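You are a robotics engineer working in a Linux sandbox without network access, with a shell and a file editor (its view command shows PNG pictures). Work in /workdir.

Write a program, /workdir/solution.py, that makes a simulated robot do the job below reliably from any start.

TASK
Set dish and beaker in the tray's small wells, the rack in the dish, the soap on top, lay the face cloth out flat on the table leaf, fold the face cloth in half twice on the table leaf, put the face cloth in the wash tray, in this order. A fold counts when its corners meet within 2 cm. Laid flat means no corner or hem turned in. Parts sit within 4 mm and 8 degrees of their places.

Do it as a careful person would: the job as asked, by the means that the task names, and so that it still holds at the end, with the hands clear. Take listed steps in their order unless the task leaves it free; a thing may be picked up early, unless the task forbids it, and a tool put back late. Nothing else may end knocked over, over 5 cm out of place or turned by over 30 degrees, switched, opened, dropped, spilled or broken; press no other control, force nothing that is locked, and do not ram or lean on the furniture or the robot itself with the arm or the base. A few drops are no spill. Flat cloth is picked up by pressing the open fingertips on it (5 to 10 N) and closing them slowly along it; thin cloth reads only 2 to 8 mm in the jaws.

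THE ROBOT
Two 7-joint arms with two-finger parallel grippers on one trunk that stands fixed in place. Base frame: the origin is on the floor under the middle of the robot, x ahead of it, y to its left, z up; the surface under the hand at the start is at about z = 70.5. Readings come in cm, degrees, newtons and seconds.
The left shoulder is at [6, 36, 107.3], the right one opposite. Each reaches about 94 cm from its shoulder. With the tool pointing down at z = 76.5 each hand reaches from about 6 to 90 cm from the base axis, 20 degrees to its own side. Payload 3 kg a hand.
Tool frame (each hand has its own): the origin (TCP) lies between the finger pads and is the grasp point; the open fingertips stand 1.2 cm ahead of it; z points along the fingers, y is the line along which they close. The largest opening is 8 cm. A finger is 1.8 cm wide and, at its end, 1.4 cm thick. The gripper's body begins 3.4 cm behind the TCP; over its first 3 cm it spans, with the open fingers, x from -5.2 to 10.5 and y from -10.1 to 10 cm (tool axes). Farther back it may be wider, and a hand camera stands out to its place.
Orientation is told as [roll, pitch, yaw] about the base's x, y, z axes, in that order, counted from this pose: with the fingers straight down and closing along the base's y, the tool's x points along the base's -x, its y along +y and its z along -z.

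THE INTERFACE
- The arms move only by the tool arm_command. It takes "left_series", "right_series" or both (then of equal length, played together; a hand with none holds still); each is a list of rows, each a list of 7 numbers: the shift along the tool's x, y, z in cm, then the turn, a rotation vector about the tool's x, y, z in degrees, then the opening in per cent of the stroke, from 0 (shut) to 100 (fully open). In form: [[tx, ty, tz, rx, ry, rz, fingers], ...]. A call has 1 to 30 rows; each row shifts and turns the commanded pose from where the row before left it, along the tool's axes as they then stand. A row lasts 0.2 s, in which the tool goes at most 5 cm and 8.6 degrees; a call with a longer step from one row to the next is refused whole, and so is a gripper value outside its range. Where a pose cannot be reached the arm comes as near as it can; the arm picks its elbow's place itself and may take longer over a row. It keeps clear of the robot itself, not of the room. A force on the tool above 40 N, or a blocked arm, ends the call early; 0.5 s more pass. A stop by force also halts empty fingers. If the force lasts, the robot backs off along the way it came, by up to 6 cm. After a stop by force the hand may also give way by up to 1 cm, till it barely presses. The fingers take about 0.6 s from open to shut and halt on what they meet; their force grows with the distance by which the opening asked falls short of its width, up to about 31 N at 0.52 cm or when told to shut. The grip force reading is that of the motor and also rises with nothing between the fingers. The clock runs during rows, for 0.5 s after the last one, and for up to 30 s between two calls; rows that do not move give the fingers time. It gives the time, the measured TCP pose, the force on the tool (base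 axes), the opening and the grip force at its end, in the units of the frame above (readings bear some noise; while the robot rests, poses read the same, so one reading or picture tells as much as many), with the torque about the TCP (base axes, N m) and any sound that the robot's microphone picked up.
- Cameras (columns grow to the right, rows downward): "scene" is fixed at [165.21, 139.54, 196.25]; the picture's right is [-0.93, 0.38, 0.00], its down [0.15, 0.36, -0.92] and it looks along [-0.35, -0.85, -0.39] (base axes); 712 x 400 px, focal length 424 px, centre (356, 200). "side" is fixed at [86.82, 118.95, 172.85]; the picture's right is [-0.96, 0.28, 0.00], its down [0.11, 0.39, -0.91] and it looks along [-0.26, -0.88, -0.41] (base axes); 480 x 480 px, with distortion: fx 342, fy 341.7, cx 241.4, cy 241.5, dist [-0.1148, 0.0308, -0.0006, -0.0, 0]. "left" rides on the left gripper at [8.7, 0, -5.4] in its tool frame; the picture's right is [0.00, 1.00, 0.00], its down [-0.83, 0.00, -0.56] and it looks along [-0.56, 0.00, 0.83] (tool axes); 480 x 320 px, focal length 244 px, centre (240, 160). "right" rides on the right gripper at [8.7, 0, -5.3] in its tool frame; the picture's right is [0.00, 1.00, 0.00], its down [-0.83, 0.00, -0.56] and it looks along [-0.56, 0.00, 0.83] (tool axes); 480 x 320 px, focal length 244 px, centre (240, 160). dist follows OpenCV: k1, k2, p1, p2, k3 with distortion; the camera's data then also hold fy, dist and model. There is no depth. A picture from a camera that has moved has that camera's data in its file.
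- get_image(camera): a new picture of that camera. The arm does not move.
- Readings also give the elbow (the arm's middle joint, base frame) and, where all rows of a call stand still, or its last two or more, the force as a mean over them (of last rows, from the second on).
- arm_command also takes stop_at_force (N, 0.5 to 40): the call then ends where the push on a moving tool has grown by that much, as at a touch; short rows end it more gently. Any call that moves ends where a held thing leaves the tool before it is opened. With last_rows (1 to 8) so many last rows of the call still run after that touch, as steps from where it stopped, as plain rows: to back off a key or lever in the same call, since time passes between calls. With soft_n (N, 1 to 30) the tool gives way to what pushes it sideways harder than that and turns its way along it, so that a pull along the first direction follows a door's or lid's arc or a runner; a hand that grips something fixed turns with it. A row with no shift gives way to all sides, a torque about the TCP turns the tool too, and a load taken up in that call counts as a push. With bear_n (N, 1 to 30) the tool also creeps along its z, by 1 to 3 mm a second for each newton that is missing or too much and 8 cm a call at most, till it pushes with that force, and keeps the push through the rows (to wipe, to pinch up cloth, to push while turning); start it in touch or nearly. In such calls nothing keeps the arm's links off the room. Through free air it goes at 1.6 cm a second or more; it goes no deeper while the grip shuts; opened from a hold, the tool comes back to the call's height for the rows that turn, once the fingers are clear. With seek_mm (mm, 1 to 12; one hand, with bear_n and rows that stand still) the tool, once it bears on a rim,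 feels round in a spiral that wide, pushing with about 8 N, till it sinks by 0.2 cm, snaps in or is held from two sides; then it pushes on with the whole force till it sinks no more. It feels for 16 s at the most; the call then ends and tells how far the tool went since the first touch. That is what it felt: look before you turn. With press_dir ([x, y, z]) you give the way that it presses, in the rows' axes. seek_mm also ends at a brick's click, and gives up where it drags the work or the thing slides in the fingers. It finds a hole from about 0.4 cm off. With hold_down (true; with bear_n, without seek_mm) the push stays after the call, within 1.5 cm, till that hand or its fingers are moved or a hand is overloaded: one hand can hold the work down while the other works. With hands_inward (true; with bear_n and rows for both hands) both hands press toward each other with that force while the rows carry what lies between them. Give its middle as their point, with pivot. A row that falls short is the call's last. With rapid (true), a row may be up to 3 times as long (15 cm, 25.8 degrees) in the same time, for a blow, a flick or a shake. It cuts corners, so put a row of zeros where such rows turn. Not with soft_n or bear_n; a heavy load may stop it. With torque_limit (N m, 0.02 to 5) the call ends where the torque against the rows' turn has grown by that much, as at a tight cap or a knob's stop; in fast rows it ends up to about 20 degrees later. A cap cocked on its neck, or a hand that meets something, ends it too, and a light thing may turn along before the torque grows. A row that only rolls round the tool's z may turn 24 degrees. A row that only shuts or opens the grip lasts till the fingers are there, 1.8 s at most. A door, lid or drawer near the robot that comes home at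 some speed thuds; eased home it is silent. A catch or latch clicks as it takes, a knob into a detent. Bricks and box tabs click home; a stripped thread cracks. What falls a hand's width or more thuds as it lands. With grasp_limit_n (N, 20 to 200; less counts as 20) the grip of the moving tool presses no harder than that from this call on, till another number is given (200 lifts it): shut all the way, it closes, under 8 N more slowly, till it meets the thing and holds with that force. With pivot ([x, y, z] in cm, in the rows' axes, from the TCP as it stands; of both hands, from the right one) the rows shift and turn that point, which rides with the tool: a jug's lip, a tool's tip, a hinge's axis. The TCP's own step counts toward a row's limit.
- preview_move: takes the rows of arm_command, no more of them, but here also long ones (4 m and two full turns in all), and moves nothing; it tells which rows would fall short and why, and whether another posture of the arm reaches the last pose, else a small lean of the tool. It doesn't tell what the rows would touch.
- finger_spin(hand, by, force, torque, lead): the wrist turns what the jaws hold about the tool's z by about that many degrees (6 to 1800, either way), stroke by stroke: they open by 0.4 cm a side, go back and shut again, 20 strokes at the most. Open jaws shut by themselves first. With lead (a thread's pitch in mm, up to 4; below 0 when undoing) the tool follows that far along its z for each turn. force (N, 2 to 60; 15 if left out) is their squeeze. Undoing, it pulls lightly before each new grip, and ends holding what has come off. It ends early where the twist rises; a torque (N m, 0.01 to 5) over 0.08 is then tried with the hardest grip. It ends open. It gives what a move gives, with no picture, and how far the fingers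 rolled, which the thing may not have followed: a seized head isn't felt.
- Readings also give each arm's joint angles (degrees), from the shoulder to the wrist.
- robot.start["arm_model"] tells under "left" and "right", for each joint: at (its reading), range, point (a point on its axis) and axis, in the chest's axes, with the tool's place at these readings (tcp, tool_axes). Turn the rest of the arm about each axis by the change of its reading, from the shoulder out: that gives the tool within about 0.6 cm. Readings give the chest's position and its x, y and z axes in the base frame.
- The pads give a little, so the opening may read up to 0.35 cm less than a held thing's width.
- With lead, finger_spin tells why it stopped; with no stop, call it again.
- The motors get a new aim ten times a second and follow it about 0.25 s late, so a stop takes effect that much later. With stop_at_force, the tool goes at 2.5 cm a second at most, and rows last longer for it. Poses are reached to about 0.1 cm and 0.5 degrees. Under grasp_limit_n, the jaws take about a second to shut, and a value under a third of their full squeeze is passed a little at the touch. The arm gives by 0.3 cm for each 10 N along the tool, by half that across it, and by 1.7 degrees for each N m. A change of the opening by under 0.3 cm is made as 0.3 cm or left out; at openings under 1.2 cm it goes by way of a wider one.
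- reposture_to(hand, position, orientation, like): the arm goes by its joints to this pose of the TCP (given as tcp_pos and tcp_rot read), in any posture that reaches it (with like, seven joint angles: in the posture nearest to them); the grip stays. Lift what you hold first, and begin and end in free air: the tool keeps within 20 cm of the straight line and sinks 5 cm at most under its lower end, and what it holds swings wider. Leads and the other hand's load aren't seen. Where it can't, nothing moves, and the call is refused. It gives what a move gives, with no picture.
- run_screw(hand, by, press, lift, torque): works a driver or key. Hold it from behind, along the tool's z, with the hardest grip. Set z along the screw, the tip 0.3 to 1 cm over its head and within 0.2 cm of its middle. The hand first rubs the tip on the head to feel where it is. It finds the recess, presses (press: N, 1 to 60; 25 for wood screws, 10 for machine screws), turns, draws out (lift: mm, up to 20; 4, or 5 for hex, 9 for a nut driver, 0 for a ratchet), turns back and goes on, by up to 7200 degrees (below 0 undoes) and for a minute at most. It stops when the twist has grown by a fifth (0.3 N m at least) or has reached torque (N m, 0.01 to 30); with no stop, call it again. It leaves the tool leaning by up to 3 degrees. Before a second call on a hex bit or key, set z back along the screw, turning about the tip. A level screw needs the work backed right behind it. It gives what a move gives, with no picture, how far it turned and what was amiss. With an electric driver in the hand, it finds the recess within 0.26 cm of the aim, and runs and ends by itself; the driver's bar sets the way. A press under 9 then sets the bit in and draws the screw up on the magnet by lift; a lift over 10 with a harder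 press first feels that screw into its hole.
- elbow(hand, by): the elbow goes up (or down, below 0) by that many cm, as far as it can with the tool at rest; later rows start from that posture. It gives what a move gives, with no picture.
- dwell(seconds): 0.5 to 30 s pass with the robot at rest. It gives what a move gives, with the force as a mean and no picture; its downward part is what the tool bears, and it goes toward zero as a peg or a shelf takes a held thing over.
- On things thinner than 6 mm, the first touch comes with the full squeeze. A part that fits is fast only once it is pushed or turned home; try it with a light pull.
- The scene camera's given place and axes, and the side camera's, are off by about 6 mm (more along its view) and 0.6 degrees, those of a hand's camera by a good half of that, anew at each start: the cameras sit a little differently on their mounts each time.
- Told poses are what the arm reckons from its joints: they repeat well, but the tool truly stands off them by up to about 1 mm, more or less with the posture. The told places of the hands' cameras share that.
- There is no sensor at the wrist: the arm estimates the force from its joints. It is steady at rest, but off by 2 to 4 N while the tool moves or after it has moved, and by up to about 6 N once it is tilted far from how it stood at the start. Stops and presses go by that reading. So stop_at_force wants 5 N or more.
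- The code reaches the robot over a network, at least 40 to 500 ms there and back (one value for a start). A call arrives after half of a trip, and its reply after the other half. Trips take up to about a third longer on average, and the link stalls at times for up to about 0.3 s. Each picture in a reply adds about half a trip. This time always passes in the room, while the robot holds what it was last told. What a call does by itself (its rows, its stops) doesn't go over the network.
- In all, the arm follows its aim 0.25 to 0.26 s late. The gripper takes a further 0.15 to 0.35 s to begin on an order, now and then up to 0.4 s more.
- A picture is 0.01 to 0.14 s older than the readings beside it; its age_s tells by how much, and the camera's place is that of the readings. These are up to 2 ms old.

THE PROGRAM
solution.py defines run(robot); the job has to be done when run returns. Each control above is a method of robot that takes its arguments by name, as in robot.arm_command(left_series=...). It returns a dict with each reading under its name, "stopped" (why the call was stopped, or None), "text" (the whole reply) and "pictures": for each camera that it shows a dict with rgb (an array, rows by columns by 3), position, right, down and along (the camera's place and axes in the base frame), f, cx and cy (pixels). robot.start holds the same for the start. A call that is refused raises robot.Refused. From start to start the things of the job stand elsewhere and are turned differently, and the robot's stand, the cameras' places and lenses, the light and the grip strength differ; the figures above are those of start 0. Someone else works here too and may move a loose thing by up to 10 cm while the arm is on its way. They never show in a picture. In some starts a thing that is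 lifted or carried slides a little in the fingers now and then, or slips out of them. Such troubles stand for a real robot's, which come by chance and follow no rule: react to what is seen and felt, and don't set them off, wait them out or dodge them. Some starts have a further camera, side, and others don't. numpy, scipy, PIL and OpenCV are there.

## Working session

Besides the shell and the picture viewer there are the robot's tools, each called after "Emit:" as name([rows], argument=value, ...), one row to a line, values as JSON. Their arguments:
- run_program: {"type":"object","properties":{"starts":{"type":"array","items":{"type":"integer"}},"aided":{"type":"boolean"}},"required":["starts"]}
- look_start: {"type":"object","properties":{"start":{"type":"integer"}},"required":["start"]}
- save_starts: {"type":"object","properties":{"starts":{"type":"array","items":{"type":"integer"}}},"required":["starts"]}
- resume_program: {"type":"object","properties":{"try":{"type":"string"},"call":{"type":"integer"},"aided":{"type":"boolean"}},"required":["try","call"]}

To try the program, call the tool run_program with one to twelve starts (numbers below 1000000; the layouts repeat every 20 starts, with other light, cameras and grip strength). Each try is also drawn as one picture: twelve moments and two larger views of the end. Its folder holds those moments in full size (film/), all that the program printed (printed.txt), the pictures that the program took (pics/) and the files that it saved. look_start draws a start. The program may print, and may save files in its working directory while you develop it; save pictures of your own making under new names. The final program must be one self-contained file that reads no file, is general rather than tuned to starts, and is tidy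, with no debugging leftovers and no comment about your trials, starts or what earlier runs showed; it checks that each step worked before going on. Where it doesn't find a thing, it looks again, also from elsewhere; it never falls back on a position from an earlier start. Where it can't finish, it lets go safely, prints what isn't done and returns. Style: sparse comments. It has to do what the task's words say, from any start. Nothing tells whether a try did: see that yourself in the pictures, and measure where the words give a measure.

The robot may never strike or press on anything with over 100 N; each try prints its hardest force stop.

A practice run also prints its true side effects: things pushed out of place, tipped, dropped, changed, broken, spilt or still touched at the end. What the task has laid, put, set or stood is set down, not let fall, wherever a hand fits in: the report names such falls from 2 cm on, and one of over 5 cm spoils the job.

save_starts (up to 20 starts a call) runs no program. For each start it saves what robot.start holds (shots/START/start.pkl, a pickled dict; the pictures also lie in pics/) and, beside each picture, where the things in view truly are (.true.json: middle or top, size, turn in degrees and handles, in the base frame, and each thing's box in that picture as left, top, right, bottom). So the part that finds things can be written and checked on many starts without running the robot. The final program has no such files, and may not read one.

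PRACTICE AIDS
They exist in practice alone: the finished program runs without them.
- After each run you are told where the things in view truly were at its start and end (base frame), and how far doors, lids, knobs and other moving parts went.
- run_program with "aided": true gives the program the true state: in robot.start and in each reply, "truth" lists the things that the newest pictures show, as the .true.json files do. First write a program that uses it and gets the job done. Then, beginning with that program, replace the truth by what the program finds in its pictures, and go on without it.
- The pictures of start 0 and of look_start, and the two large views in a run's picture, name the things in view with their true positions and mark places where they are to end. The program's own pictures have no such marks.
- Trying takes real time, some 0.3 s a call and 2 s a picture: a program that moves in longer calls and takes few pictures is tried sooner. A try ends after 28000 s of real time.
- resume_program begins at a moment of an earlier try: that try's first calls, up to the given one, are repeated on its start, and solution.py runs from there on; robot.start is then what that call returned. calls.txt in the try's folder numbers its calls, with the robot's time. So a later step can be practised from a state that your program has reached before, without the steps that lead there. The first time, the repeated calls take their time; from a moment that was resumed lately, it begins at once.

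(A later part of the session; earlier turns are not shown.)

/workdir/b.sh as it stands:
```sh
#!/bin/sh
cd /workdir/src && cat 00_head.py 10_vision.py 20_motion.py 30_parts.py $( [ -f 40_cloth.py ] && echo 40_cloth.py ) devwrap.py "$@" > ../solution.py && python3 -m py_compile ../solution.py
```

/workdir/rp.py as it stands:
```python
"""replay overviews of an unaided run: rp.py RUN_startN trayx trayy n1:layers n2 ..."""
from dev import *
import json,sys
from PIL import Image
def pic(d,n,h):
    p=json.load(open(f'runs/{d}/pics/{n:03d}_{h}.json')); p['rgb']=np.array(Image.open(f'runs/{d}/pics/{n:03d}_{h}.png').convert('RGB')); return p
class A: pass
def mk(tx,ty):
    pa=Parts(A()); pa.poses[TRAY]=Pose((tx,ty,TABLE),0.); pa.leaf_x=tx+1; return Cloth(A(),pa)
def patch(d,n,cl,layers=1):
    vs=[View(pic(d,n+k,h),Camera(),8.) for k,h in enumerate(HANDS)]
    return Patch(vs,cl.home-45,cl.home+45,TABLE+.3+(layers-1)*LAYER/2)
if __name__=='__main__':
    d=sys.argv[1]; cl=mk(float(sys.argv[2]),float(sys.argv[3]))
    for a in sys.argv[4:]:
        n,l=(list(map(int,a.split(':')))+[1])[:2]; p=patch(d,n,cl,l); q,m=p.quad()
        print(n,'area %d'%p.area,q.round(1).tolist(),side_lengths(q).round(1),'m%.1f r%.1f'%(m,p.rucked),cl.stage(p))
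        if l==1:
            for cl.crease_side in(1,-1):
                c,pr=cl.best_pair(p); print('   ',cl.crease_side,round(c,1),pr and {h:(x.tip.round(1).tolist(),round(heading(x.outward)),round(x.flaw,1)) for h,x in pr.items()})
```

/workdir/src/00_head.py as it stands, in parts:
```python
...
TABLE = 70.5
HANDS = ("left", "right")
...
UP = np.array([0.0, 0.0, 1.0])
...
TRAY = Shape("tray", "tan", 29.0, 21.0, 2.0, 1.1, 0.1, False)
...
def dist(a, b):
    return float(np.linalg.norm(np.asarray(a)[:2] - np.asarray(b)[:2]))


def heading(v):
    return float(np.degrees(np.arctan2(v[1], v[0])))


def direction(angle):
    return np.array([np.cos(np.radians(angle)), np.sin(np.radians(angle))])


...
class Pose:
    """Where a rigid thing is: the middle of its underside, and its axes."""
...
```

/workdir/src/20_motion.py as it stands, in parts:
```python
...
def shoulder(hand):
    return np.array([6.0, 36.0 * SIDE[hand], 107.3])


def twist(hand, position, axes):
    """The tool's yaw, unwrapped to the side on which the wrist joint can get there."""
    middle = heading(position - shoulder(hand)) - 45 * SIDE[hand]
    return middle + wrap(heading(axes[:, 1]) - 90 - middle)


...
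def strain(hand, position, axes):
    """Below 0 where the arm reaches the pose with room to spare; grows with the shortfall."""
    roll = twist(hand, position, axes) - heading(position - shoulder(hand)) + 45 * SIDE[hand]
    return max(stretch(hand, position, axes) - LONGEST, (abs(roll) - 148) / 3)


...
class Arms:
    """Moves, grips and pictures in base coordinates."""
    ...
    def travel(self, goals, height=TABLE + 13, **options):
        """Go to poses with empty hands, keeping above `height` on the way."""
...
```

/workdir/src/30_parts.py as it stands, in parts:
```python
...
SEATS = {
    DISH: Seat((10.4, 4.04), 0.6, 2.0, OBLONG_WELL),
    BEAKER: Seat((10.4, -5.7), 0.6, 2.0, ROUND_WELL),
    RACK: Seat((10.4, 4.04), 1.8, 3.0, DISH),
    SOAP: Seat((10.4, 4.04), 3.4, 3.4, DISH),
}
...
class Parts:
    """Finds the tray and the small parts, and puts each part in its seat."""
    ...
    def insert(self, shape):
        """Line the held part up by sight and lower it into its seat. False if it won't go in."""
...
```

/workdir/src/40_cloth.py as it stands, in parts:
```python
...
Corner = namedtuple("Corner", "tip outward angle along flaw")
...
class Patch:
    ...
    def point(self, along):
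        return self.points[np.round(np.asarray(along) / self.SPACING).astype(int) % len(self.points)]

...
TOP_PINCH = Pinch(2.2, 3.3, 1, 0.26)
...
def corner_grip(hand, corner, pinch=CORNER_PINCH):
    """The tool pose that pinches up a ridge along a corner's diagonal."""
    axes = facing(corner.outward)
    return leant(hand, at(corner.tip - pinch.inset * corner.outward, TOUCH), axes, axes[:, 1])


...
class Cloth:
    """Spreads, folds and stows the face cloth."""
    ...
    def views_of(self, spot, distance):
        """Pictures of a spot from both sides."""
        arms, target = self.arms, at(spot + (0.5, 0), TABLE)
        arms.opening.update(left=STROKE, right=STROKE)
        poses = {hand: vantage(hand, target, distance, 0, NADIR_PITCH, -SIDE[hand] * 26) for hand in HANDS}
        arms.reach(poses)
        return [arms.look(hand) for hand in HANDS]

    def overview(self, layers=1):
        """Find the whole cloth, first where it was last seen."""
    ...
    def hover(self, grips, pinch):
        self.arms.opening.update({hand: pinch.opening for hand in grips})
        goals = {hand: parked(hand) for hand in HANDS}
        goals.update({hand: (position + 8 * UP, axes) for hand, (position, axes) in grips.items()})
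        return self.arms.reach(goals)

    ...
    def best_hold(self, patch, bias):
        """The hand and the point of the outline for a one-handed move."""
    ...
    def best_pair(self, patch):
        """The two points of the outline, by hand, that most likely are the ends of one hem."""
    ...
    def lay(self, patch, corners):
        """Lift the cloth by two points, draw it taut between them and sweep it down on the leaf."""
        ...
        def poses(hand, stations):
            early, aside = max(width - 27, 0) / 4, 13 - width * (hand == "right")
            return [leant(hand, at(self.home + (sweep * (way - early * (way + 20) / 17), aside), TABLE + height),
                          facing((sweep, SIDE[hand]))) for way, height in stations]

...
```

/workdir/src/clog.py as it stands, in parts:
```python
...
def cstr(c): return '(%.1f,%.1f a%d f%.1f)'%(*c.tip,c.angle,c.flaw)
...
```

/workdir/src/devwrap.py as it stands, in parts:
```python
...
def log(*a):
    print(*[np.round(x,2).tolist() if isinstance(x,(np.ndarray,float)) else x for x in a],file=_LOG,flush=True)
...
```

View /tmp/m.png

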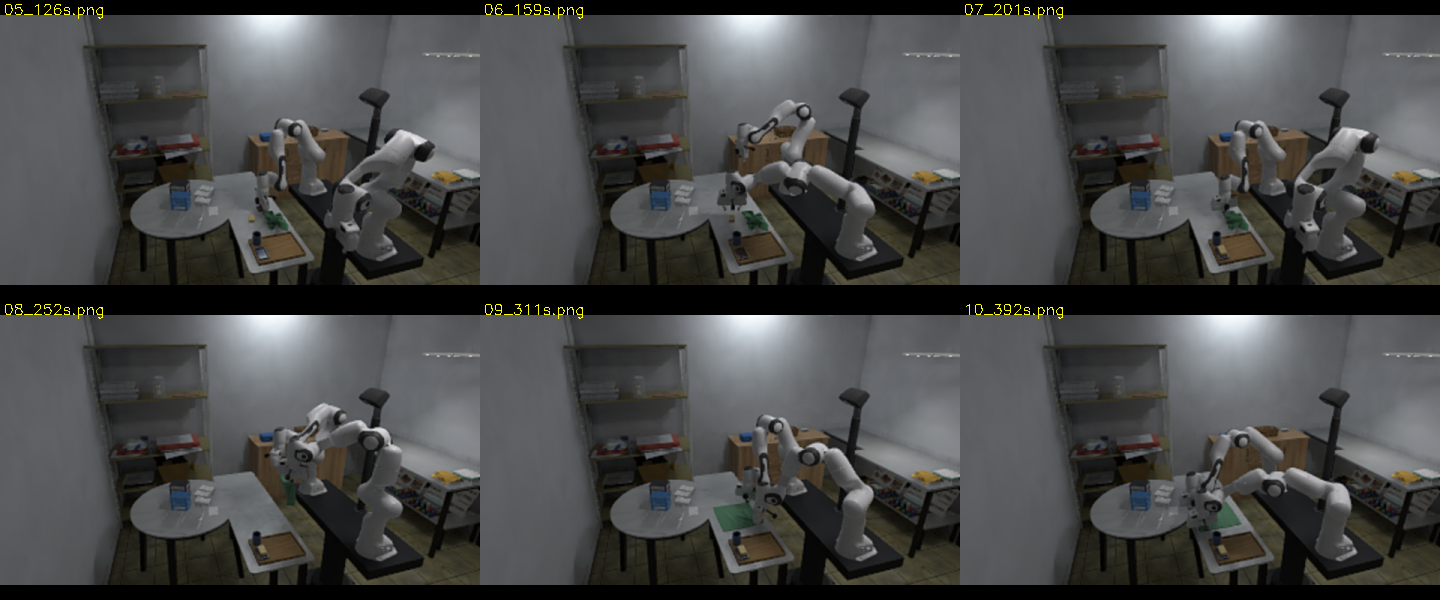

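```bash
cd /workdir; for d in runs/04[67]_start*; do awk -v d=$(basename $d) '/reach-move/ && !p {print d, "PREV2:", substr(l2,1,150); print "   FAIL:", substr(l1,1,520)} {p=($0 ~ /reach-move/); l2=l1; l1=$0}' $d/log.txt; done | head -60
```

```text
046_start59 PREV2: ## lay True t263
   FAIL:   t267 travel-move 22  ('l', [73.43, 10.19, 93.67], [-12.1, 17.3, -54.9], [-0.2, -0.1, 0.5], 7.97) ('r', [73.05, -16.83, 94.68], [15.1, 17.7, 48.4], [0.4, -1.1, -0.6], 7.99)  left hand out of reach, approached as far as the arm can: row 14 (row 14: the arm is stretched; short by 0.9 cm and 7.0 degrees)
046_start59 PREV2: ## lay True t405
   FAIL:   t409 travel-move 22  ('l', [73.06, 10.14, 94.14], [-13.2, 17.6, -51.9], [0.3, 0.7, 0.6], 7.99) ('r', [73.07, -17.25, 94.65], [14.9, 17.8, 48.4], [1.2, -0.3, -0.3], 7.99)  left hand out of reach, approached as far as the arm can: row 14 (row 14: the arm is stretched; short by 0.5 cm and 4.0 degrees)
046_start59 PREV2: ## lay True t496
   FAIL:   t500 travel-move 22  ('l', [73.05, 10.16, 94.15], [-12.9, 17.7, -51.6], [-0.2, 0.1, 0.5], 7.97) ('r', [72.96, -16.68, 94.54], [15.0, 17.7, 48.4], [0.6, -1.1, -0.5], 7.97)  left hand out of reach, approached as far as the arm can: row 14 (row 14: the arm is stretched; short by 0.5 cm and 4.0 degrees)
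046_start64 PREV2: ## lay True t242
   FAIL:   t246 travel-move 22  ('l', [65.01, -4.61, 92.93], [-12.7, 19.3, -58.0], [0.8, 0.3, 0.2], 8.0) ('r', [64.88, -34.18, 93.38], [13.2, 20.4, 54.4], [0.7, 1.7, -3.2], 8.0)  left hand out of reach, approached as far as the arm can: row 13 (row 13: the arm is stretched; short by 0.4 cm and 4.0 degrees)
046_start64 PREV2: ## best_pair 0.0 {'left': '(69.1,-3.7 a92 f0.0)', 'right': '(69.5,-33.5 a91 f0.0)'} ['(40.2,-32.9 a84 f0.0)', '(69.5,-33.5 a91 f0.0)', '(69.1,-3.7 a92
   FAIL:   t297 travel-move 22  ('l', [64.23, -4.43, 96.99], [-19.5, 27.9, -25.0], [2.4, 2.2, -1.0], 3.74) ('r', [64.45, -32.37, 96.76], [18.5, 27.0, 28.1], [0.1, -1.1, -0.8], 3.86)  left hand out of reach, approached as far as the arm can: row 5 (row 5: the arm is stretched; short by 0.4 cm and 3.0 degrees)
046_start64 PREV2: ## lay True t341
   FAIL:   t346 travel-move 22  ('l', [66.27, -4.77, 91.65], [-10.5, 17.2, -67.1], [-0.2, 0.3, 0.0], 8.0) ('r', [66.0, -32.02, 92.56], [11.6, 18.7, 61.1], [0.3, 1.3, -2.7], 7.96)  left hand out of reach, approached as far as the arm can: row 12 (row 12: the arm is stretched; short by 0.8 cm and 7.0 degrees)
047_start70 PREV2: ## lay True t329
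   FAIL:   t333 travel-move 22  ('l', [56.65, 5.13, 90.25], [-8.6, 14.5, -78.1], [0.2, 2.0, -1.1], 7.95) ('r', [56.49, -22.18, 90.76], [9.7, 15.6, 74.6], [-0.5, -0.5, 0.7], 8.0)  left hand out of reach, approached as far as the arm can: row 10 (row 10: the arm would meet the other arm; short by 0.5 cm and 4.0 degrees)
047_start74 PREV2: ## best_pair 6.6 {'left': '(59.5,-23.1 a80 f0.7)', 'right': '(36.5,-24.8 a155 f3.1)'} ['(35.6,-29.1 a37 f5.3)', '(59.5,-23.1 a80 f0.7)', '(66.1,0.2 a4
   FAIL:   t308 travel-move 33  ('l', [58.13, -8.3, 88.16], [-13.6, 15.9, -117.1], [1.1, 0.1, 2.0], 3.33) ('r', [45.99, -25.55, 88.14], [9.9, 16.0, -17.9], [0.5, -0.3, 0.4], 3.3) 
```

```bash
cd /workdir; cat > src/e20.py <<'E'
def show(arms,tag):
    s=arms.state; print(tag,'t%.0f'%s['clock'],*[(h[0],s[h+'_tcp_pos'],s[h+'_tcp_rot'],s[h+'_joint angles'],s[h+'_elbow']) for h in HANDS],(s['stopped'] or '')[:200],*[l for l in s['text'].split('\n') if 'short' in l])
def run(robot):
    arms=Arms(robot); parts=Parts(arms); parts.poses[TRAY]=Pose((59.5,31.5,TABLE),0.); parts.leaf_x=60.5; cl=Cloth(arms,parts)
    for spot,pair in (((60.5,-3.5),((61.7,11.4,130),(59.8,-18.3,-138))),((68,-4),((61.7,11.4,130),(59.8,-18.3,-138))),((68,-4),((76.5,10.3,41),(76.3,-19.2,-44))),((60.5,-3.5),((76.5,10.3,41),(76.3,-19.2,-44)))):
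        cl.views_of(np.array(spot),42); show(arms,'view')
        g={h:corner_grip(h,Corner(np.array(c[:2]),direction(c[2]),90,0,0),TOP_PINCH) for h,c in zip(HANDS,pair)}
        arms.opening.update(left=3.3,right=3.3)
        ok=arms.travel({h:(p+10*UP,a) for h,(p,a) in g.items()}); show(arms,'hover %s'%ok)
E
./b.sh e20.py
```

```text
(no output)
```

Emit:
resume_program(try="048_start101", call=1)

```text
start 101: the program ran to its end; ended at 34 s after 16 calls; force stops 0; side effects: none; picture: runs/049_start101/film.png
truly, at the start (base frame, cm): soap dish middle [74.8, 7.8, 71.7], turned -85.0 degrees; soap rack middle [68.0, -8.8, 71.3], turned -35.0 degrees; bar of soap middle [65.7, 5.4, 71.6], turned -103.0 degrees; beaker middle [61.9, 15.4, 74.5], turned -91.0 degrees; face cloth middle [50.7, 6.1, 72.3], its own corners [[44.6, 18.2, 70.8], [43.3, 6.9, 70.9], [57.2, -8.0, 70.8], [52.3, 18.9, 72.1]], 39% lying open; table leaf top [60.5, -14.5, 70.5], turned -90.0 degrees; wash tray top [55.5, 31.5, 71.1], turned -90.0 degrees; wash tray middle [59.5, 31.5, 71.5], turned -90.0 degrees; cotton wipe middle [89.0, -18.3, 70.7], its own corners [[84.9, -23.3, 70.6], [91.4, -23.9, 70.8], [93.1, -13.2, 70.6], [86.5, -12.6, 70.7]], 100% lying open; cotton wipe middle [92.6, -30.3, 72.6], its own corners [[93.1, -34.5, 72.4], [96.3, -28.8, 72.4], [96.4, -28.5, 72.6], [93.2, -34.3, 72.7]], 57% lying open; cotton wipe middle [92.2, -30.1, 72.1], its own corners [[91.7, -25.9, 72.1], [88.5, -31.6, 72.0], [88.5, -31.9, 72.2], [91.6, -26.1, 72.4]], 57% lying open; cotton wipe middle [92.5, -30.4, 71.5], its own corners [[93.1, -34.6, 71.4], [96.3, -28.8, 71.3], [96.3, -28.6, 71.6], [93.2, -34.4, 71.6]], 57% lying open; cotton wipe middle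 [92.2, -30.2, 71.0], its own corners [[91.7, -26.0, 70.9], [88.5, -31.8, 70.8], [88.4, -32.0, 71.1], [91.6, -26.2, 71.1]], 57% lying open; small drawer middle [94.2, -31.2, 71.9], turned -119.0 degrees; cotton wipe middle [91.9, -39.8, 73.1], its own corners [[91.9, -44.0, 72.9], [95.7, -38.7, 72.9], [95.9, -38.5, 73.2], [92.1, -43.8, 73.2]], 57% lying open; cotton wipe middle [91.6, -39.6, 72.6], its own corners [[91.6, -35.4, 72.6], [87.8, -40.7, 72.4], [87.6, -41.0, 72.7], [91.5, -35.6, 72.9]], 58% lying open
truly, at the end (base frame, cm): soap dish middle [74.8, 7.8, 71.7], turned -85.0 degrees; soap rack middle [68.0, -8.8, 71.3], turned -35.0 degrees; bar of soap middle [65.7, 5.4, 71.6], turned -103.0 degrees; beaker middle [61.9, 15.4, 74.5], turned -91.0 degrees; face cloth middle [50.7, 6.1, 72.3], its own corners [[44.6, 18.2, 70.8], [43.3, 6.9, 70.9], [57.2, -8.0, 70.8], [52.3, 18.9, 72.1]], 39% lying open; table leaf top [60.5, -14.5, 70.5], turned -90.0 degrees; wash tray top [55.5, 31.5, 71.1], turned -90.0 degrees; cotton wipe middle [89.0, -18.3, 70.7], its own corners [[84.9, -23.3, 70.6], [91.4, -23.9, 70.8], [93.1, -13.2, 70.6], [86.5, -12.6, 70.7]], 100% lying open; cotton wipe middle [92.6, -30.3, 72.6], its own corners [[93.1, -34.5, 72.4], [96.3, -28.8, 72.4], [96.4, -28.5, 72.6], [93.2, -34.3, 72.7]], 57% lying open; small drawer middle [94.2, -31.2, 71.9], turned -119.0 degrees; wash tray middle [59.5, 31.5, 71.5], turned -90.0 degrees; cotton wipe middle [97.4, -33.1, 73.2], its own corners [[98.0, -37.3, 73.4], [101.1, -31.5, 73.0], [101.2, -31.2, 73.3], [98.1, -37.1, 73.6]], 58% lying open; cotton wipe middle [91.9, -39.8, 73.1], its own corners [[91.9, -44.0, 72.9], [95.7, -38.7, 72.9], [95.9, -38.5, 73.2], [92.1, -43.8, 73.2]], 57% lying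 open; cotton wipe middle [91.6, -39.6, 72.6], its own corners [[91.6, -35.4, 72.6], [87.8, -40.7, 72.4], [87.6, -41.0, 72.7], [91.5, -35.6, 72.9]], 58% lying open; cotton wipe middle [91.9, -39.9, 72.0], its own corners [[91.9, -44.1, 71.8], [95.8, -38.8, 71.8], [95.9, -38.6, 72.1], [92.1, -43.9, 72.1]], 57% lying open; cotton wipe middle [91.6, -39.7, 71.5], its own corners [[91.6, -35.4, 71.4], [87.7, -40.8, 71.3], [87.6, -41.0, 71.6], [91.4, -35.7, 71.7]], 58% lying open
view t6 ('l', [68.37, 10.63, 100.6], [-26.0, 34.0, 0.2], [4.2, 43.8, 12.5, 66.5, 25.3, 95.2, 20.2], [33.48, 32.2, 124.59]) ('r', [68.33, -17.69, 100.4], [25.6, 33.9, -0.1], [6.4, 40.5, 0.6, 70.3, 29.4, 98.7, 11.7], [32.6, -32.91, 125.99]) 
hover True t9 ('l', [62.98, 9.76, 82.02], [0.1, 0.0, -50.4], [14.3, 34.8, 10.7, 109.4, -10.4, 36.8, -18.9], [29.5, 28.4, 128.61]) ('r', [61.44, -16.74, 82.05], [0.3, 0.0, 41.9], [20.0, 29.0, -0.8, 118.9, 1.2, 32.2, -23.7], [27.19, -28.4, 130.9]) 
view t12 ('l', [68.48, 10.24, 101.34], [-26.0, 20.4, 0.1], [4.5, 33.3, 13.0, 81.8, 24.0, 78.2, 13.3], [29.89, 32.3, 129.3]) ('r', [72.05, -18.16, 101.21], [25.7, 27.2, -0.2], [6.2, 43.7, 0.3, 63.3, 28.6, 96.2, 10.2], [33.62, -32.91, 124.48]) 
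hover True t15 ('l', [63.17, 9.55, 82.06], [0.1, -0.2, -49.9], [14.6, 35.0, 10.6, 109.0, -10.2, 36.6, -18.5], [29.59, 28.3, 128.51]) ('r', [61.52, -16.72, 82.04], [-0.1, -0.3, 41.9], [19.4, 29.1, -0.2, 119.0, 0.2, 31.6, -23.0], [27.3, -28.49, 130.9]) 
view t18 ('l', [68.34, 10.23, 101.33], [-26.1, 20.3, 0.1], [4.5, 32.9, 12.9, 82.5, 24.2, 77.9, 13.1], [29.7, 32.31, 129.5]) ('r', [72.08, -18.08, 101.07], [26.2, 27.3, 0.2], [5.6, 44.0, 1.2, 63.1, 28.3, 96.3, 10.1], [33.7, -33.1, 124.3]) 
hover True t23 ('l', [74.97, 8.84, 82.19], [0.1, 0.4, -139.1], [4.4, 55.2, 24.0, 75.4, -24.6, 54.2, -105.6], [35.89, 30.39, 119.1]) ('r', [74.81, -17.8, 82.14], [-0.1, 0.1, 135.7], [3.9, 47.7, 13.5, 86.1, -13.6, 47.7, -113.4], [34.61, -32.1, 122.6]) 
view t28 ('l', [68.26, 10.62, 100.45], [-26.1, 34.3, -0.1], [2.4, 44.0, 15.4, 66.8, 23.6, 94.9, 20.8], [33.6, 32.58, 124.5]) ('r', [68.26, -17.62, 100.45], [26.1, 34.0, 0.4], [9.1, 40.5, -3.5, 70.2, 31.8, 99.7, 10.3], [32.51, -32.31, 126.0]) 
hover True t34 ('l', [74.89, 8.85, 82.04], [0.2, 0.1, -139.2], [3.4, 55.5, 25.2, 75.7, -25.6, 54.1, -105.2], [36.0, 30.68, 118.98]) ('r', [74.75, -17.73, 82.02], [0.2, 0.1, 136.0], [3.8, 47.8, 13.7, 86.0, -13.9, 48.0, -113.4], [34.59, -32.08, 122.61])
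```

```bash
cd /workdir; cat > src/e21.py <<'E'
_send2=Arms.send
def send(self,rows,**o):
    ok=_send2(self,rows,**o); s=self.state
    log('     J',*[(s[h+'_joint angles'],s[h+'_elbow']) for h in HANDS])
    if s['stopped']: log('     STOP',s['text'][:900].replace('\n',' | '))
    return ok
Arms.send=send
def run(robot):
    arms=Arms(robot); arms.truth=[]; s=arms.state
    log('START',{k:v for k,v in s.items() if k not in('pictures','truth','arm_model','text')})
    arms.easy={'left':[6.4, 6.1, 4.8, 128.3, -0.7, 45.7, 11.7],'right':[10.7, 10.9, 4.4, 111.3, -1.0, 57.8, 15.6]}
    parts=Parts(arms); parts.poses[TRAY]=Pose((59.5,31.5,TABLE),0.); parts.leaf_x=60.5; parts.seated=set(SEATS)
    cl=Cloth(arms,parts); cl.middle=cl.home; cl.crease_side=1; cl.released=[np.array([73.9,9.5,72]),np.array([73.9,-17,72])]
    for k in range(2):
        p=cl.overview(); c,pr=cl.best_pair(p); cl.lay(p,pr)
    cl.overview()
E
./b.sh clog.py e21.py
```

```text
(no output)
```

Emit:
resume_program(try="048_start101", call=480, aided=true)

```text
start 101: the program ran to its end; ended at 1075 s after 52 calls; force stops 0; side effects: none; picture: runs/050_start101/film.png
truly, at the start (base frame, cm): soap dish middle [74.8, 7.8, 71.7], turned -85.0 degrees; soap rack middle [68.0, -8.8, 71.3], turned -35.0 degrees; bar of soap middle [65.7, 5.4, 71.6], turned -103.0 degrees; beaker middle [61.9, 15.4, 74.5], turned -91.0 degrees; face cloth middle [50.7, 6.1, 72.3], its own corners [[44.6, 18.2, 70.8], [43.3, 6.9, 70.9], [57.2, -8.0, 70.8], [52.3, 18.9, 72.1]], 39% lying open; table leaf top [60.5, -14.5, 70.5], turned -90.0 degrees; wash tray top [55.5, 31.5, 71.1], turned -90.0 degrees; wash tray middle [59.5, 31.5, 71.5], turned -90.0 degrees; cotton wipe middle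 [89.0, -18.3, 70.7], its own corners [[84.9, -23.3, 70.6], [91.4, -23.9, 70.8], [93.1, -13.2, 70.6], [86.5, -12.6, 70.7]], 100% lying open; cotton wipe middle [92.6, -30.3, 72.6], its own corners [[93.1, -34.5, 72.4], [96.3, -28.8, 72.4], [96.4, -28.5, 72.6], [93.2, -34.3, 72.7]], 57% lying open; cotton wipe middle [92.2, -30.1, 72.1], its own corners [[91.7, -25.9, 72.1], [88.5, -31.6, 72.0], [88.5, -31.9, 72.2], [91.6, -26.1, 72.4]], 57% lying open; cotton wipe middle [92.5, -30.4, 71.5], its own corners [[93.1, -34.6, 71.4], [96.3, -28.8, 71.3], [96.3, -28.6, 71.6], [93.2, -34.4, 71.6]], 57% lying open; cotton wipe middle [92.2, -30.2, 71.0], its own corners [[91.7, -26.0, 70.9], [88.5, -31.8, 70.8], [88.4, -32.0, 71.1], [91.6, -26.2, 71.1]], 57% lying open; small drawer middle [94.2, -31.2, 71.9], turned -119.0 degrees; cotton wipe middle [91.9, -39.8, 73.1], its own corners [[91.9, -44.0, 72.9], [95.7, -38.7, 72.9], [95.9, -38.5, 73.2], [92.1, -43.8, 73.2]], 57% lying open; cotton wipe middle [91.6, -39.6, 72.6], its own corners [[91.6, -35.4, 72.6], [87.8, -40.7, 72.4], [87.6, -41.0, 72.7], [91.5, -35.6, 72.9]], 58% lying open
truly, at the end (base frame, cm): soap dish middle [69.9, 35.5, 72.3], turned -90.0 degrees; soap rack middle [70.0, 35.4, 73.1], turned -90.0 degrees; bar of soap middle [70.0, 35.5, 75.0], turned -90.0 degrees; beaker middle [70.0, 25.8, 75.1], turned -86.0 degrees; face cloth middle [68.7, -2.0, 71.2], its own corners [[67.9, -18.1, 71.4], [64.4, 11.2, 71.3], [60.3, 14.0, 71.0], [57.5, -15.7, 71.2]], 58% lying open; table leaf top [60.5, -14.5, 70.5], turned -90.0 degrees; wash tray top [55.6, 31.5, 71.1], turned -90.0 degrees; cotton wipe middle [89.0, -18.3, 70.7], its own corners [[84.9, -23.3, 70.6], [91.4, -23.9, 70.8], [93.1, -13.2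, 70.6], [86.5, -12.6, 70.7]], 100% lying open; wash tray middle [59.6, 31.5, 71.5], turned -90.0 degrees; cotton wipe middle [92.6, -30.3, 72.6], its own corners [[93.1, -34.5, 72.4], [96.3, -28.8, 72.4], [96.4, -28.5, 72.6], [93.2, -34.3, 72.7]], 57% lying open; small drawer middle [94.2, -31.2, 71.9], turned -119.0 degrees; cotton wipe middle [91.9, -39.8, 73.1], its own corners [[91.9, -44.0, 72.9], [95.7, -38.7, 72.9], [95.9, -38.5, 73.2], [92.1, -43.8, 73.2]], 57% lying open; cotton wipe middle [97.4, -33.1, 73.2], its own corners [[98.0, -37.3, 73.4], [101.1, -31.5, 73.0], [101.2, -31.2, 73.3], [98.1, -37.1, 73.6]], 58% lying open; cotton wipe middle [91.6, -39.6, 72.6], its own corners [[91.6, -35.4, 72.6], [87.8, -40.7, 72.4], [87.6, -41.0, 72.7], [91.5, -35.6, 72.9]], 58% lying open; cotton wipe middle [91.9, -39.9, 72.0], its own corners [[91.9, -44.1, 71.8], [95.8, -38.8, 71.8], [95.9, -38.6, 72.1], [92.1, -43.9, 72.1]], 57% lying open; cotton wipe middle [91.6, -39.7, 71.5], its own corners [[91.6, -35.4, 71.4], [87.7, -40.8, 71.3], [87.6, -41.0, 71.6], [91.4, -35.7, 71.7]], 58% lying open
```

```bash
cd /workdir; cut -c1-420 runs/050_start101/log.txt | head -50
```

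```text
START {'stopped': None, 'clock': 975.4, 'left_tcp_pos': [68.4, 10.51, 100.51], 'left_tcp_rot': [-25.9, 34.6, -0.1], 'left_force': [-1.4, 0.8, -1.8], 'left_wrist_torque': [0.06, -0.05, 0.23], 'left_finger_gap': 7.95, 'left_grasp_force': 0.0, 'left_joint angles': [-9.1, 48.7, 35.2, 66.0, 10.5, 93.3, 27.6], 'left_elbow': [34.61, 35.81, 123.11], 'right_tcp_pos': [68.29, -17.85, 100.41], 'right_tcp_rot': [26.0, 34.0, -0.3
  t976 move-send 2  ('l', [68.31, 10.61, 100.55], [-26.2, 34.0, -0.4], [-1.7, 0.6, -1.8], 7.95) ('r', [68.31, -17.58, 100.57], [26.0, 33.9, -0.2], [0.3, 0.3, -0.1], 7.95) 
     J ([-9.6, 48.1, 35.3, 67.2, 10.6, 92.4, 27.0], [34.41, 35.99, 123.41]) ([22.1, 42.6, -23.8, 69.4, 43.0, 104.1, 5.7], [32.2, -28.9, 125.5])
look 0 left overview-views_of 
look 1 right overview-views_of 
## overview n1 area 464 [[61.5, 11.4], [59.8, -18.2], [76.0, -19.3], [76.2, 10.3]] [29.6, 16.2, 29.6, 14.7] misfit 0.4 ruck 12.3 stage None TRUE ([[67.0, -18.7, 71.4], [64.8, 10.0, 71.6], [61.6, 11.7, 70.9], [59.6, -18.2, 70.9]], 0.54)
## best_pair 1.4 {'left': '(61.7,11.4 a89 f0.2)', 'right': '(59.9,-18.2 a89 f0.5)'} ['(59.9,-18.2 a89 f0.5)', '(76.2,-19.0 a86 f1.3)', '(76.5,10.3 a90 f0.6)', '(61.7,11.4 a89 f0.2)']
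  t980 move-send 12  ('l', [63.21, 9.7, 79.96], [0.3, -0.1, -49.9], [-2.4, 0.7, -1.4], 3.3) ('r', [61.42, -16.78, 80.1], [0.2, 0.1, 41.8], [-1.8, 2.4, 1.3], 3.3) 
     J ([-5.2, 42.6, 31.2, 107.0, -33.8, 39.7, -3.9], [32.92, 34.11, 125.8]) ([41.7, 34.1, -21.9, 117.6, 23.0, 32.7, -38.2], [26.0, -22.29, 129.2])
look 2 left take_corners-close_up 
look 3 right take_corners-close_up 
  t982 move-send 4  ('l', [62.59, 9.95, 75.2], [0.3, 0.0, -49.8], [-2.7, 0.2, -0.6], 3.3) ('r', [61.45, -16.41, 75.16], [0.2, 0.2, 41.8], [-0.8, 2.1, 0.5], 3.3) 
     J ([-2.8, 47.3, 27.6, 106.3, -36.5, 35.4, -1.9], [34.31, 33.52, 123.29]) ([39.0, 40.6, -18.2, 115.0, 25.5, 28.5, -39.5], [28.21, -21.31, 126.2])
  t984 move-send 6 {'stop_at_force': 12} ('l', [62.62, 9.97, 72.66], [-0.2, -0.2, -50.4], [-1.1, -0.6, -2.5], 3.3) ('r', [61.47, -16.37, 72.63], [-0.2, -0.1, 41.7], [-0.4, 0.3, 0.5], 3.3) 
     J ([-1.8, 50.6, 26.2, 104.7, -37.5, 33.5, -2.2], [35.19, 33.3, 121.61]) ([39.0, 44.2, -17.6, 113.5, 28.1, 26.2, -41.1], [29.1, -20.49, 124.5])
  t986 grip-send 5 {'bear_n': 7} ('l', [62.69, 9.92, 72.02], [-0.1, -0.3, -50.3], [-2.1, 2.2, 8.2], 3.3) ('r', [61.51, -16.38, 72.08], [-0.2, -0.2, 41.8], [-1.6, 0.4, 7.0], 3.3) 
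     J ([-1.3, 51.5, 25.7, 104.0, -37.8, 33.1, -2.0], [35.41, 33.11, 121.18]) ([38.5, 45.0, -17.1, 113.1, 28.3, 25.7, -41.3], [29.41, -20.48, 124.09])
  t988 grip-send 6 {'bear_n': 7} ('l', [62.65, 9.01, 72.03], [0.1, -0.3, -50.4], [-1.6, 3.1, 5.5], 1.34) ('r', [61.63, -15.37, 72.08], [0.0, -0.4, 41.7], [-1.7, 0.9, 6.9], 1.22) 
     J ([-0.2, 51.8, 25.5, 103.2, -37.8, 33.4, -1.3], [35.52, 32.5, 121.0]) ([38.9, 45.3, -16.8, 112.2, 28.3, 26.0, -40.5], [29.33, -20.32, 123.89])
  t990 grip-send 3 {'bear_n': 7} ('l', [62.74, 8.9, 72.1], [0.1, -0.3, -50.2], [-2.1, 1.8, 1.5], 0.61) ('r', [61.6, -15.26, 72.17], [-0.3, -0.4, 41.8], [-0.9, 0.9, 3.5], 0.4) stopped in row 2 (left hand): the held thing left the tool; the commanded pose is now the 
     J ([-0.1, 51.8, 25.6, 103.1, -37.6, 33.5, -1.2], [35.39, 32.51, 121.02]) ([39.4, 45.3, -17.1, 112.4, 27.9, 25.9, -40.1], [29.2, -20.09, 123.9])
     STOP clock: 989.5 | left_tcp_pos: [62.74, 8.9, 72.1] | left_tcp_rot: [0.1, -0.3, -50.2] | left_force: [-2.1, 1.8, 1.5] | left_mean force: [-0.96, 1.25, 7.1] | left_wrist_torque: [-0.08, 0.0, 0.12] | left_finger_gap: 0.61 | left_grasp_force: 3.4 | left_joint angles: [-0.1, 51.8, 25.6, 103.1, -37.6, 33.5, -1.2] | left_elbow: [35.39, 32.51, 121.02] | right_tcp_pos: [61.6, -15.26, 72.17] | right_tcp_rot: [-0.3, -0.4
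  t991 grip-send 3 {'bear_n': 7} ('l', [62.79, 8.86, 72.09], [0.2, -0.4, -50.2], [-0.6, 0.8, 1.6], 0.58) ('r', [61.61, -15.26, 72.16], [-0.4, -0.4, 41.8], [-1.4, 0.6, 3.2], 0.19) stopped in row 1 (left hand): the held thing left the tool; the commanded pose is now the 
     J ([0.0, 51.8, 25.4, 103.1, -37.7, 33.3, -1.2], [35.39, 32.51, 121.02]) ([39.3, 45.3, -17.0, 112.4, 27.9, 25.8, -40.0], [29.2, -20.09, 123.9])
     STOP clock: 990.6 | left_tcp_pos: [62.79, 8.86, 72.09] | left_tcp_rot: [0.2, -0.4, -50.2] | left_force: [-0.6, 0.8, 1.6] | left_wrist_torque: [0.05, 0.09, 0.17] | left_finger_gap: 0.58 | left_grasp_force: 4.9 | left_joint angles: [0.0, 51.8, 25.4, 103.1, -37.7, 33.3, -1.2] | left_elbow: [35.39, 32.51, 121.02] | right_tcp_pos: [61.61, -15.26, 72.16] | right_tcp_rot: [-0.4, -0.4, 41.8] | right_force: [-1.4, 0.6, 3
  t992 grip-send 3 {'bear_n': 7} ('l', [62.79, 8.85, 72.09], [0.2, -0.5, -50.2], [-0.9, 1.8, 2.2], 0.51) ('r', [61.61, -15.25, 72.18], [-0.4, -0.4, 41.8], [-0.7, 0.5, 2.5], 0.19) stopped in row 1 (left hand): the held thing left the tool; the commanded pose is now the 
     J ([0.0, 51.8, 25.4, 103.1, -37.7, 33.2, -1.1], [35.39, 32.4, 120.98]) ([39.3, 45.2, -17.0, 112.4, 27.8, 25.8, -40.0], [29.2, -20.08, 124.0])
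     STOP clock: 991.6 | left_tcp_pos: [62.79, 8.85, 72.09] | left_tcp_rot: [0.2, -0.5, -50.2] | left_force: [-0.9, 1.8, 2.2] | left_wrist_torque: [0.05, 0.04, 0.21] | left_finger_gap: 0.51 | left_grasp_force: 10.1 | left_joint angles: [0.0, 51.8, 25.4, 103.1, -37.7, 33.2, -1.1] | left_elbow: [35.39, 32.4, 120.98] | right_tcp_pos: [61.61, -15.25, 72.18] | right_tcp_rot: [-0.4, -0.4, 41.8] | right_force: [-0.7, 0.5, 2
  t993 grip-send 1  ('l', [62.77, 8.85, 72.17], [0.2, -0.5, -50.2], [-1.2, 2.1, 0.1], 2.51) ('r', [61.6, -15.26, 72.22], [-0.4, -0.4, 41.8], [-0.8, 0.5, 1.6], 2.48) 
     J ([0.0, 51.7, 25.4, 103.2, -37.7, 33.2, -1.1], [35.4, 32.49, 121.0]) ([39.3, 45.2, -17.0, 112.5, 27.8, 25.8, -40.0], [29.2, -20.08, 124.0])
  t995 move-send 5  ('l', [62.8, 8.87, 79.07], [0.2, -0.5, -50.2], [-1.0, -0.5, -1.1], 2.51) ('r', [61.62, -15.27, 79.16], [-0.4, -0.4, 41.8], [0.4, 0.6, -1.9], 2.5) 
     J ([-3.2, 43.2, 29.7, 107.0, -33.3, 38.0, -3.7], [33.09, 33.41, 125.42]) ([42.3, 35.9, -21.0, 116.2, 23.4, 31.3, -37.0], [26.29, -21.49, 128.39])
## take_corners False {'left': ('(61.7,11.4 a89 f0.2)', 2.51), 'right': ('(59.9,-18.2 a89 f0.5)', 2.5)}
  t996 move-send 4  ('l', [63.34, 9.45, 80.06], [0.0, -0.2, -50.1], [-2.6, 0.4, -1.3], 4.02) ('r', [61.73, -16.52, 80.05], [-0.1, 0.0, 41.4], [-1.3, 1.3, 0.6], 3.98) 
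     J ([-3.9, 42.4, 30.1, 106.6, -31.9, 39.5, -5.3], [32.81, 33.7, 125.79]) ([42.4, 34.7, -22.4, 116.8, 23.5, 32.8, -37.9], [26.0, -22.0, 128.91])
look 4 left take_corners-close_up 
look 5 right take_corners-close_up 
  t998 move-send 4  ('l', [62.74, 9.14, 75.15], [0.2, 0.3, -46.8], [-1.8, -0.4, -0.9], 4.02) ('r', [61.61, -15.67, 75.15], [0.2, -0.2, 37.4], [-0.5, 1.7, 0.0], 3.98) 
     J ([-0.1, 47.4, 25.8, 105.1, -34.0, 35.6, 0.1], [34.3, 32.51, 123.21]) ([40.5, 41.2, -19.1, 114.3, 27.2, 28.7, -35.7], [28.02, -20.71, 125.91])
  t1000 move-send 6 {'stop_at_force': 12} ('l', [62.66, 9.1, 72.64], [-0.4, 0.1, -46.8], [-2.3, -0.3, -1.8], 4.02) ('r', [61.48, -15.59, 72.62], [-0.1, 0.2, 37.5], [-1.3, 0.5, 0.2], 3.98) 
     J ([-0.4, 51.0, 25.7, 103.6, -36.3, 34.2, 1.2], [35.2, 32.61, 121.39]) ([39.6, 44.5, -17.7, 112.8, 27.8, 26.9, -35.9], [28.99, -20.19, 124.31])
  t1002 grip-send 5 {'bear_n': 7} ('l', [62.75, 9.04, 72.0], [-0.1, -0.3, -46.8], [-2.1, 2.2, 7.5], 4.02) ('r', [61.56, -15.57, 72.2], [-0.4, -0.1, 37.4], [-2.0, -0.6, 6.4], 3.98) 
     J ([0.2, 51.7, 25.0, 103.1, -36.9, 33.2, 1.6], [35.4, 32.42, 120.98]) ([39.5, 45.2, -17.4, 112.5, 27.9, 26.2, -35.8], [29.2, -20.11, 124.01])
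  t1004 grip-send 6 {'bear_n': 7} ('l', [62.71, 7.9, 71.99], [0.1, -0.4, -47.0], [-1.6, 3.0, 4.9], 1.26) ('r', [61.68, -14.32, 72.21], [-0.1, -0.1, 37.3], [-0.3, -1.3, 7.7], 1.31) 
     J ([1.4, 52.2, 25.0, 102.1, -36.8, 33.7, 2.1], [35.5, 31.79, 120.71]) ([40.1, 45.7, -17.2, 111.2, 27.7, 27.1, -34.5], [29.1, -19.8, 123.71])
  t1010 grip-send 3 {'bear_n': 7} ('l', [62.69, 7.77, 72.0], [0.0, -0.4, -46.9], [-0.9, 3.2, 7.3], 0.61) ('r', [61.66, -14.28, 72.22], [-0.2, -0.1, 37.6], [0.7, -0.7, 6.7], 0.27) 
     J ([1.6, 52.3, 25.0, 102.0, -36.7, 33.6, 2.3], [35.49, 31.71, 120.71]) ([40.2, 45.7, -17.2, 111.3, 27.4, 26.9, -34.4], [29.1, -19.69, 123.69])
## take_corners True {'left': ('(61.7,11.4 a89 f0.2)', 0.61), 'right': ('(59.9,-18.2 a89 f0.5)', 0.27)}
  t1014 move-send 18  ('l', [80.57, 9.54, 102.03], [3.7, -7.7, -45.2], [-2.2, 0.3, -0.5], 0.51) ('r', [80.5, -12.59, 102.01], [-2.6, -5.0, 45.0], [0.1, 1.9, 1.0], 0.27) 
     J ([1.2, 49.1, 32.0, 60.0, -25.9, 68.4, -15.2], [34.39, 31.11, 122.7]) ([30.8, 46.7, -22.8, 60.2, 17.6, 70.4, -34.6], [31.9, -24.29, 123.41])
```

```bash
cd /workdir; cat > /tmp/a.py <<'E'
import sys; sys.path.insert(0,'/workdir'); sys.argv=['x']
exec(open('rp.py').read().split("if __name__")[0])
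cl=mk(59.5,31.5); cl.crease_side=1; cl.released=[np.array([73.9,9.5,72]),np.array([73.9,-17,72])]
for n in (536,551,566):
    p=patch('048_start101',n,cl)
    for name,b in (('pull',lambda hand, point: dist(shoulder(hand), point.tip) / 200),('shake',lambda hand, point: 2 * (hand == "left") + 0.12 * point.tip.sum())):
        h,c=cl.best_hold(p,b); pos,ax=corner_grip(h,c); print(n,name,h,c.tip.round(1),round(heading(c.outward)),round(c.flaw,1),'twist',round(twist(h,pos,ax)),'strain',round(strain(h,pos,ax),1))
E
python3 /tmp/a.py; sed -n 50,200p runs/050_start101/log.txt | grep -E "^##" | cut -c1-330
```

```text
536 pull left [61.7 11.4] 130 0.2 twist -50 strain -13.0
536 shake right [ 59.8 -18.3] -138 0.5 twist 42 strain -17.0
551 pull left [61.7 11.4] 131 0.4 twist -49 strain -13.0
551 shake right [ 59.9 -18.2] -138 0.6 twist 42 strain -16.9
566 pull left [61.8 11.3] 131 0.3 twist -49 strain -12.9
566 shake right [ 59.8 -18.2] -139 0.5 twist 41 strain -17.0
## carry True [[80.6, 9.5, 102.0], [80.5, -12.6, 102.0]]
## carry True [[80.5, 9.5, 102.5], [80.5, -13.6, 102.5]]
## carry True [[80.5, 9.5, 102.5], [80.5, -14.6, 102.5]]
## carry True [[80.5, 9.4, 102.5], [80.5, -15.4, 102.4]]
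## carry True [[47.2, 9.4, 72.9], [47.1, -15.6, 72.9]]
## lay True t1028
## overview n7 area 436 [[47.8, 10.6], [44.8, -17.9], [64.3, -15.9], [57.4, 13.9]] [28.7, 19.6, 30.6, 10.2] misfit 1.8 ruck 16.8 stage None TRUE ([[55.6, -17.5, 71.5], [46.6, 10.1, 72.7], [45.7, 10.9, 71.8], [44.4, -17.6, 70.9]], 0.51)
## best_pair 2.6 {'left': '(56.8,13.4 a92 f1.3)', 'right': '(63.9,-15.4 a93 f1.2)'} ['(44.6,-17.6 a81 f0.5)', '(56.2,-17.4 a167 f4.2)', '(63.9,-15.4 a93 f1.2)', '(56.8,13.4 a92 f1.3)', '(46.1,10.2 a80 f2.7)']
## take_corners True {'left': ('(56.8,13.4 a92 f1.3)', 0.74), 'right': ('(63.9,-15.4 a93 f1.2)', 0.45)}
## carry True [[40.6, 9.4, 102.2], [40.4, -14.6, 102.2]]
## carry True [[40.5, 9.4, 102.4], [40.5, -15.5, 102.5]]
## carry True [[40.4, 9.4, 102.6], [40.5, -16.4, 102.5]]
## carry True [[40.5, 9.4, 102.5], [40.4, -17.4, 102.5]]
## carry False [[72.2, 10.1, 81.3], [72.4, -18.0, 81.4]]
## lay True t1069
## overview n11 area 508 [[60.4, 14.4], [57.5, -15.8], [77.8, -17.8], [74.2, 11.0]] [30.4, 20.4, 29.1, 14.3] misfit 1.8 ruck 1.1 stage None TRUE ([[67.9, -18.1, 71.4], [64.4, 11.2, 71.3], [60.3, 14.0, 71.0], [57.5, -15.7, 71.2]], 0.58)
```

```bash
cd /workdir; python3 - <<'E'
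s=open('src/e21.py').read()
s=s[:s.index('    for k in range(2):')]+'''    for b in (lambda hand, point: 2 * (hand == "left") + 0.12 * point.tip.sum(),lambda hand, point: dist(shoulder(hand), point.tip) / 200):
        p=cl.overview(); h,c=cl.best_hold(p,b); log('## hold',h,cstr(c))
        log('## hover',cl.hover({h:corner_grip(h,c,TOP_PINCH)},TOP_PINCH))
    cl.overview()
'''
open('src/e22.py','w').write(s)
E
./b.sh clog.py e22.py
```

```text
(no output)
```

Emit:
resume_program(try="048_start101", call=480, aided=true)

```text
start 101: the program ran to its end; ended at 992 s after 11 calls; force stops 0; side effects: none; picture: runs/051_start101/film.png
truly, at the start (base frame, cm): soap dish middle [74.8, 7.8, 71.7], turned -85.0 degrees; soap rack middle [68.0, -8.8, 71.3], turned -35.0 degrees; bar of soap middle [65.7, 5.4, 71.6], turned -103.0 degrees; beaker middle [61.9, 15.4, 74.5], turned -91.0 degrees; face cloth middle [50.7, 6.1, 72.3], its own corners [[44.6, 18.2, 70.8], [43.3, 6.9, 70.9], [57.2, -8.0, 70.8], [52.3, 18.9, 72.1]], 39% lying open; table leaf top [60.5, -14.5, 70.5], turned -90.0 degrees; wash tray top [55.5, 31.5, 71.1], turned -90.0 degrees; wash tray middle [59.5, 31.5, 71.5], turned -90.0 degrees; cotton wipe middle [89.0, -18.3, 70.7], its own corners [[84.9, -23.3, 70.6], [91.4, -23.9, 70.8], [93.1, -13.2, 70.6], [86.5, -12.6, 70.7]], 100% lying open; cotton wipe middle [92.6, -30.3, 72.6], its own corners [[93.1, -34.5, 72.4], [96.3, -28.8, 72.4], [96.4, -28.5, 72.6], [93.2, -34.3, 72.7]], 57% lying open; cotton wipe middle [92.2, -30.1, 72.1], its own corners [[91.7, -25.9, 72.1], [88.5, -31.6, 72.0], [88.5, -31.9, 72.2], [91.6, -26.1, 72.4]], 57% lying open; cotton wipe middle [92.5, -30.4, 71.5], its own corners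 [[93.1, -34.6, 71.4], [96.3, -28.8, 71.3], [96.3, -28.6, 71.6], [93.2, -34.4, 71.6]], 57% lying open; cotton wipe middle [92.2, -30.2, 71.0], its own corners [[91.7, -26.0, 70.9], [88.5, -31.8, 70.8], [88.4, -32.0, 71.1], [91.6, -26.2, 71.1]], 57% lying open; small drawer middle [94.2, -31.2, 71.9], turned -119.0 degrees; cotton wipe middle [91.9, -39.8, 73.1], its own corners [[91.9, -44.0, 72.9], [95.7, -38.7, 72.9], [95.9, -38.5, 73.2], [92.1, -43.8, 73.2]], 57% lying open; cotton wipe middle [91.6, -39.6, 72.6], its own corners [[91.6, -35.4, 72.6], [87.8, -40.7, 72.4], [87.6, -41.0, 72.7], [91.5, -35.6, 72.9]], 58% lying open
truly, at the end (base frame, cm): soap dish middle [69.9, 35.5, 72.3], turned -90.0 degrees; soap rack middle [70.0, 35.4, 73.1], turned -90.0 degrees; bar of soap middle [70.0, 35.5, 75.0], turned -90.0 degrees; beaker middle [70.0, 25.8, 75.1], turned -86.0 degrees; face cloth middle [68.7, -4.2, 71.3], its own corners [[67.0, -18.7, 71.4], [64.8, 10.0, 71.6], [61.6, 11.7, 70.9], [59.6, -18.2, 70.9]], 54% lying open; table leaf top [60.5, -14.5, 70.5], turned -90.0 degrees; wash tray top [55.6, 31.5, 71.1], turned -90.0 degrees; cotton wipe middle [89.0, -18.3, 70.7], its own corners [[84.9, -23.3, 70.6], [91.4, -23.9, 70.8], [93.1, -13.2, 70.6], [86.5, -12.6, 70.7]], 100% lying open; cotton wipe middle [92.6, -30.3, 72.6], its own corners [[93.1, -34.5, 72.4], [96.3, -28.8, 72.4], [96.4, -28.5, 72.6], [93.2, -34.3, 72.7]], 57% lying open; cotton wipe middle [92.2, -30.1, 72.1], its own corners [[91.7, -25.9, 72.1], [88.5, -31.6, 72.0], [88.5, -31.9, 72.2], [91.6, -26.1, 72.4]], 57% lying open; cotton wipe middle [92.5, -30.4, 71.5], its own corners [[93.1, -34.6, 71.4], [96.3, -28.8, 71.3], [96.3, -28.6, 71.6], [93.2, -34.4, 71.6]], 57% lying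 open; wash tray middle [59.6, 31.5, 71.5], turned -90.0 degrees; cotton wipe middle [92.2, -30.2, 71.0], its own corners [[91.7, -26.0, 70.9], [88.5, -31.8, 70.8], [88.4, -32.0, 71.1], [91.6, -26.2, 71.1]], 57% lying open; small drawer middle [94.2, -31.2, 71.9], turned -119.0 degrees; cotton wipe middle [91.9, -39.8, 73.1], its own corners [[91.9, -44.0, 72.9], [95.7, -38.7, 72.9], [95.9, -38.5, 73.2], [92.1, -43.8, 73.2]], 57% lying open; cotton wipe middle [97.4, -33.1, 73.2], its own corners [[98.0, -37.3, 73.4], [101.1, -31.5, 73.0], [101.2, -31.2, 73.3], [98.1, -37.1, 73.6]], 58% lying open
```

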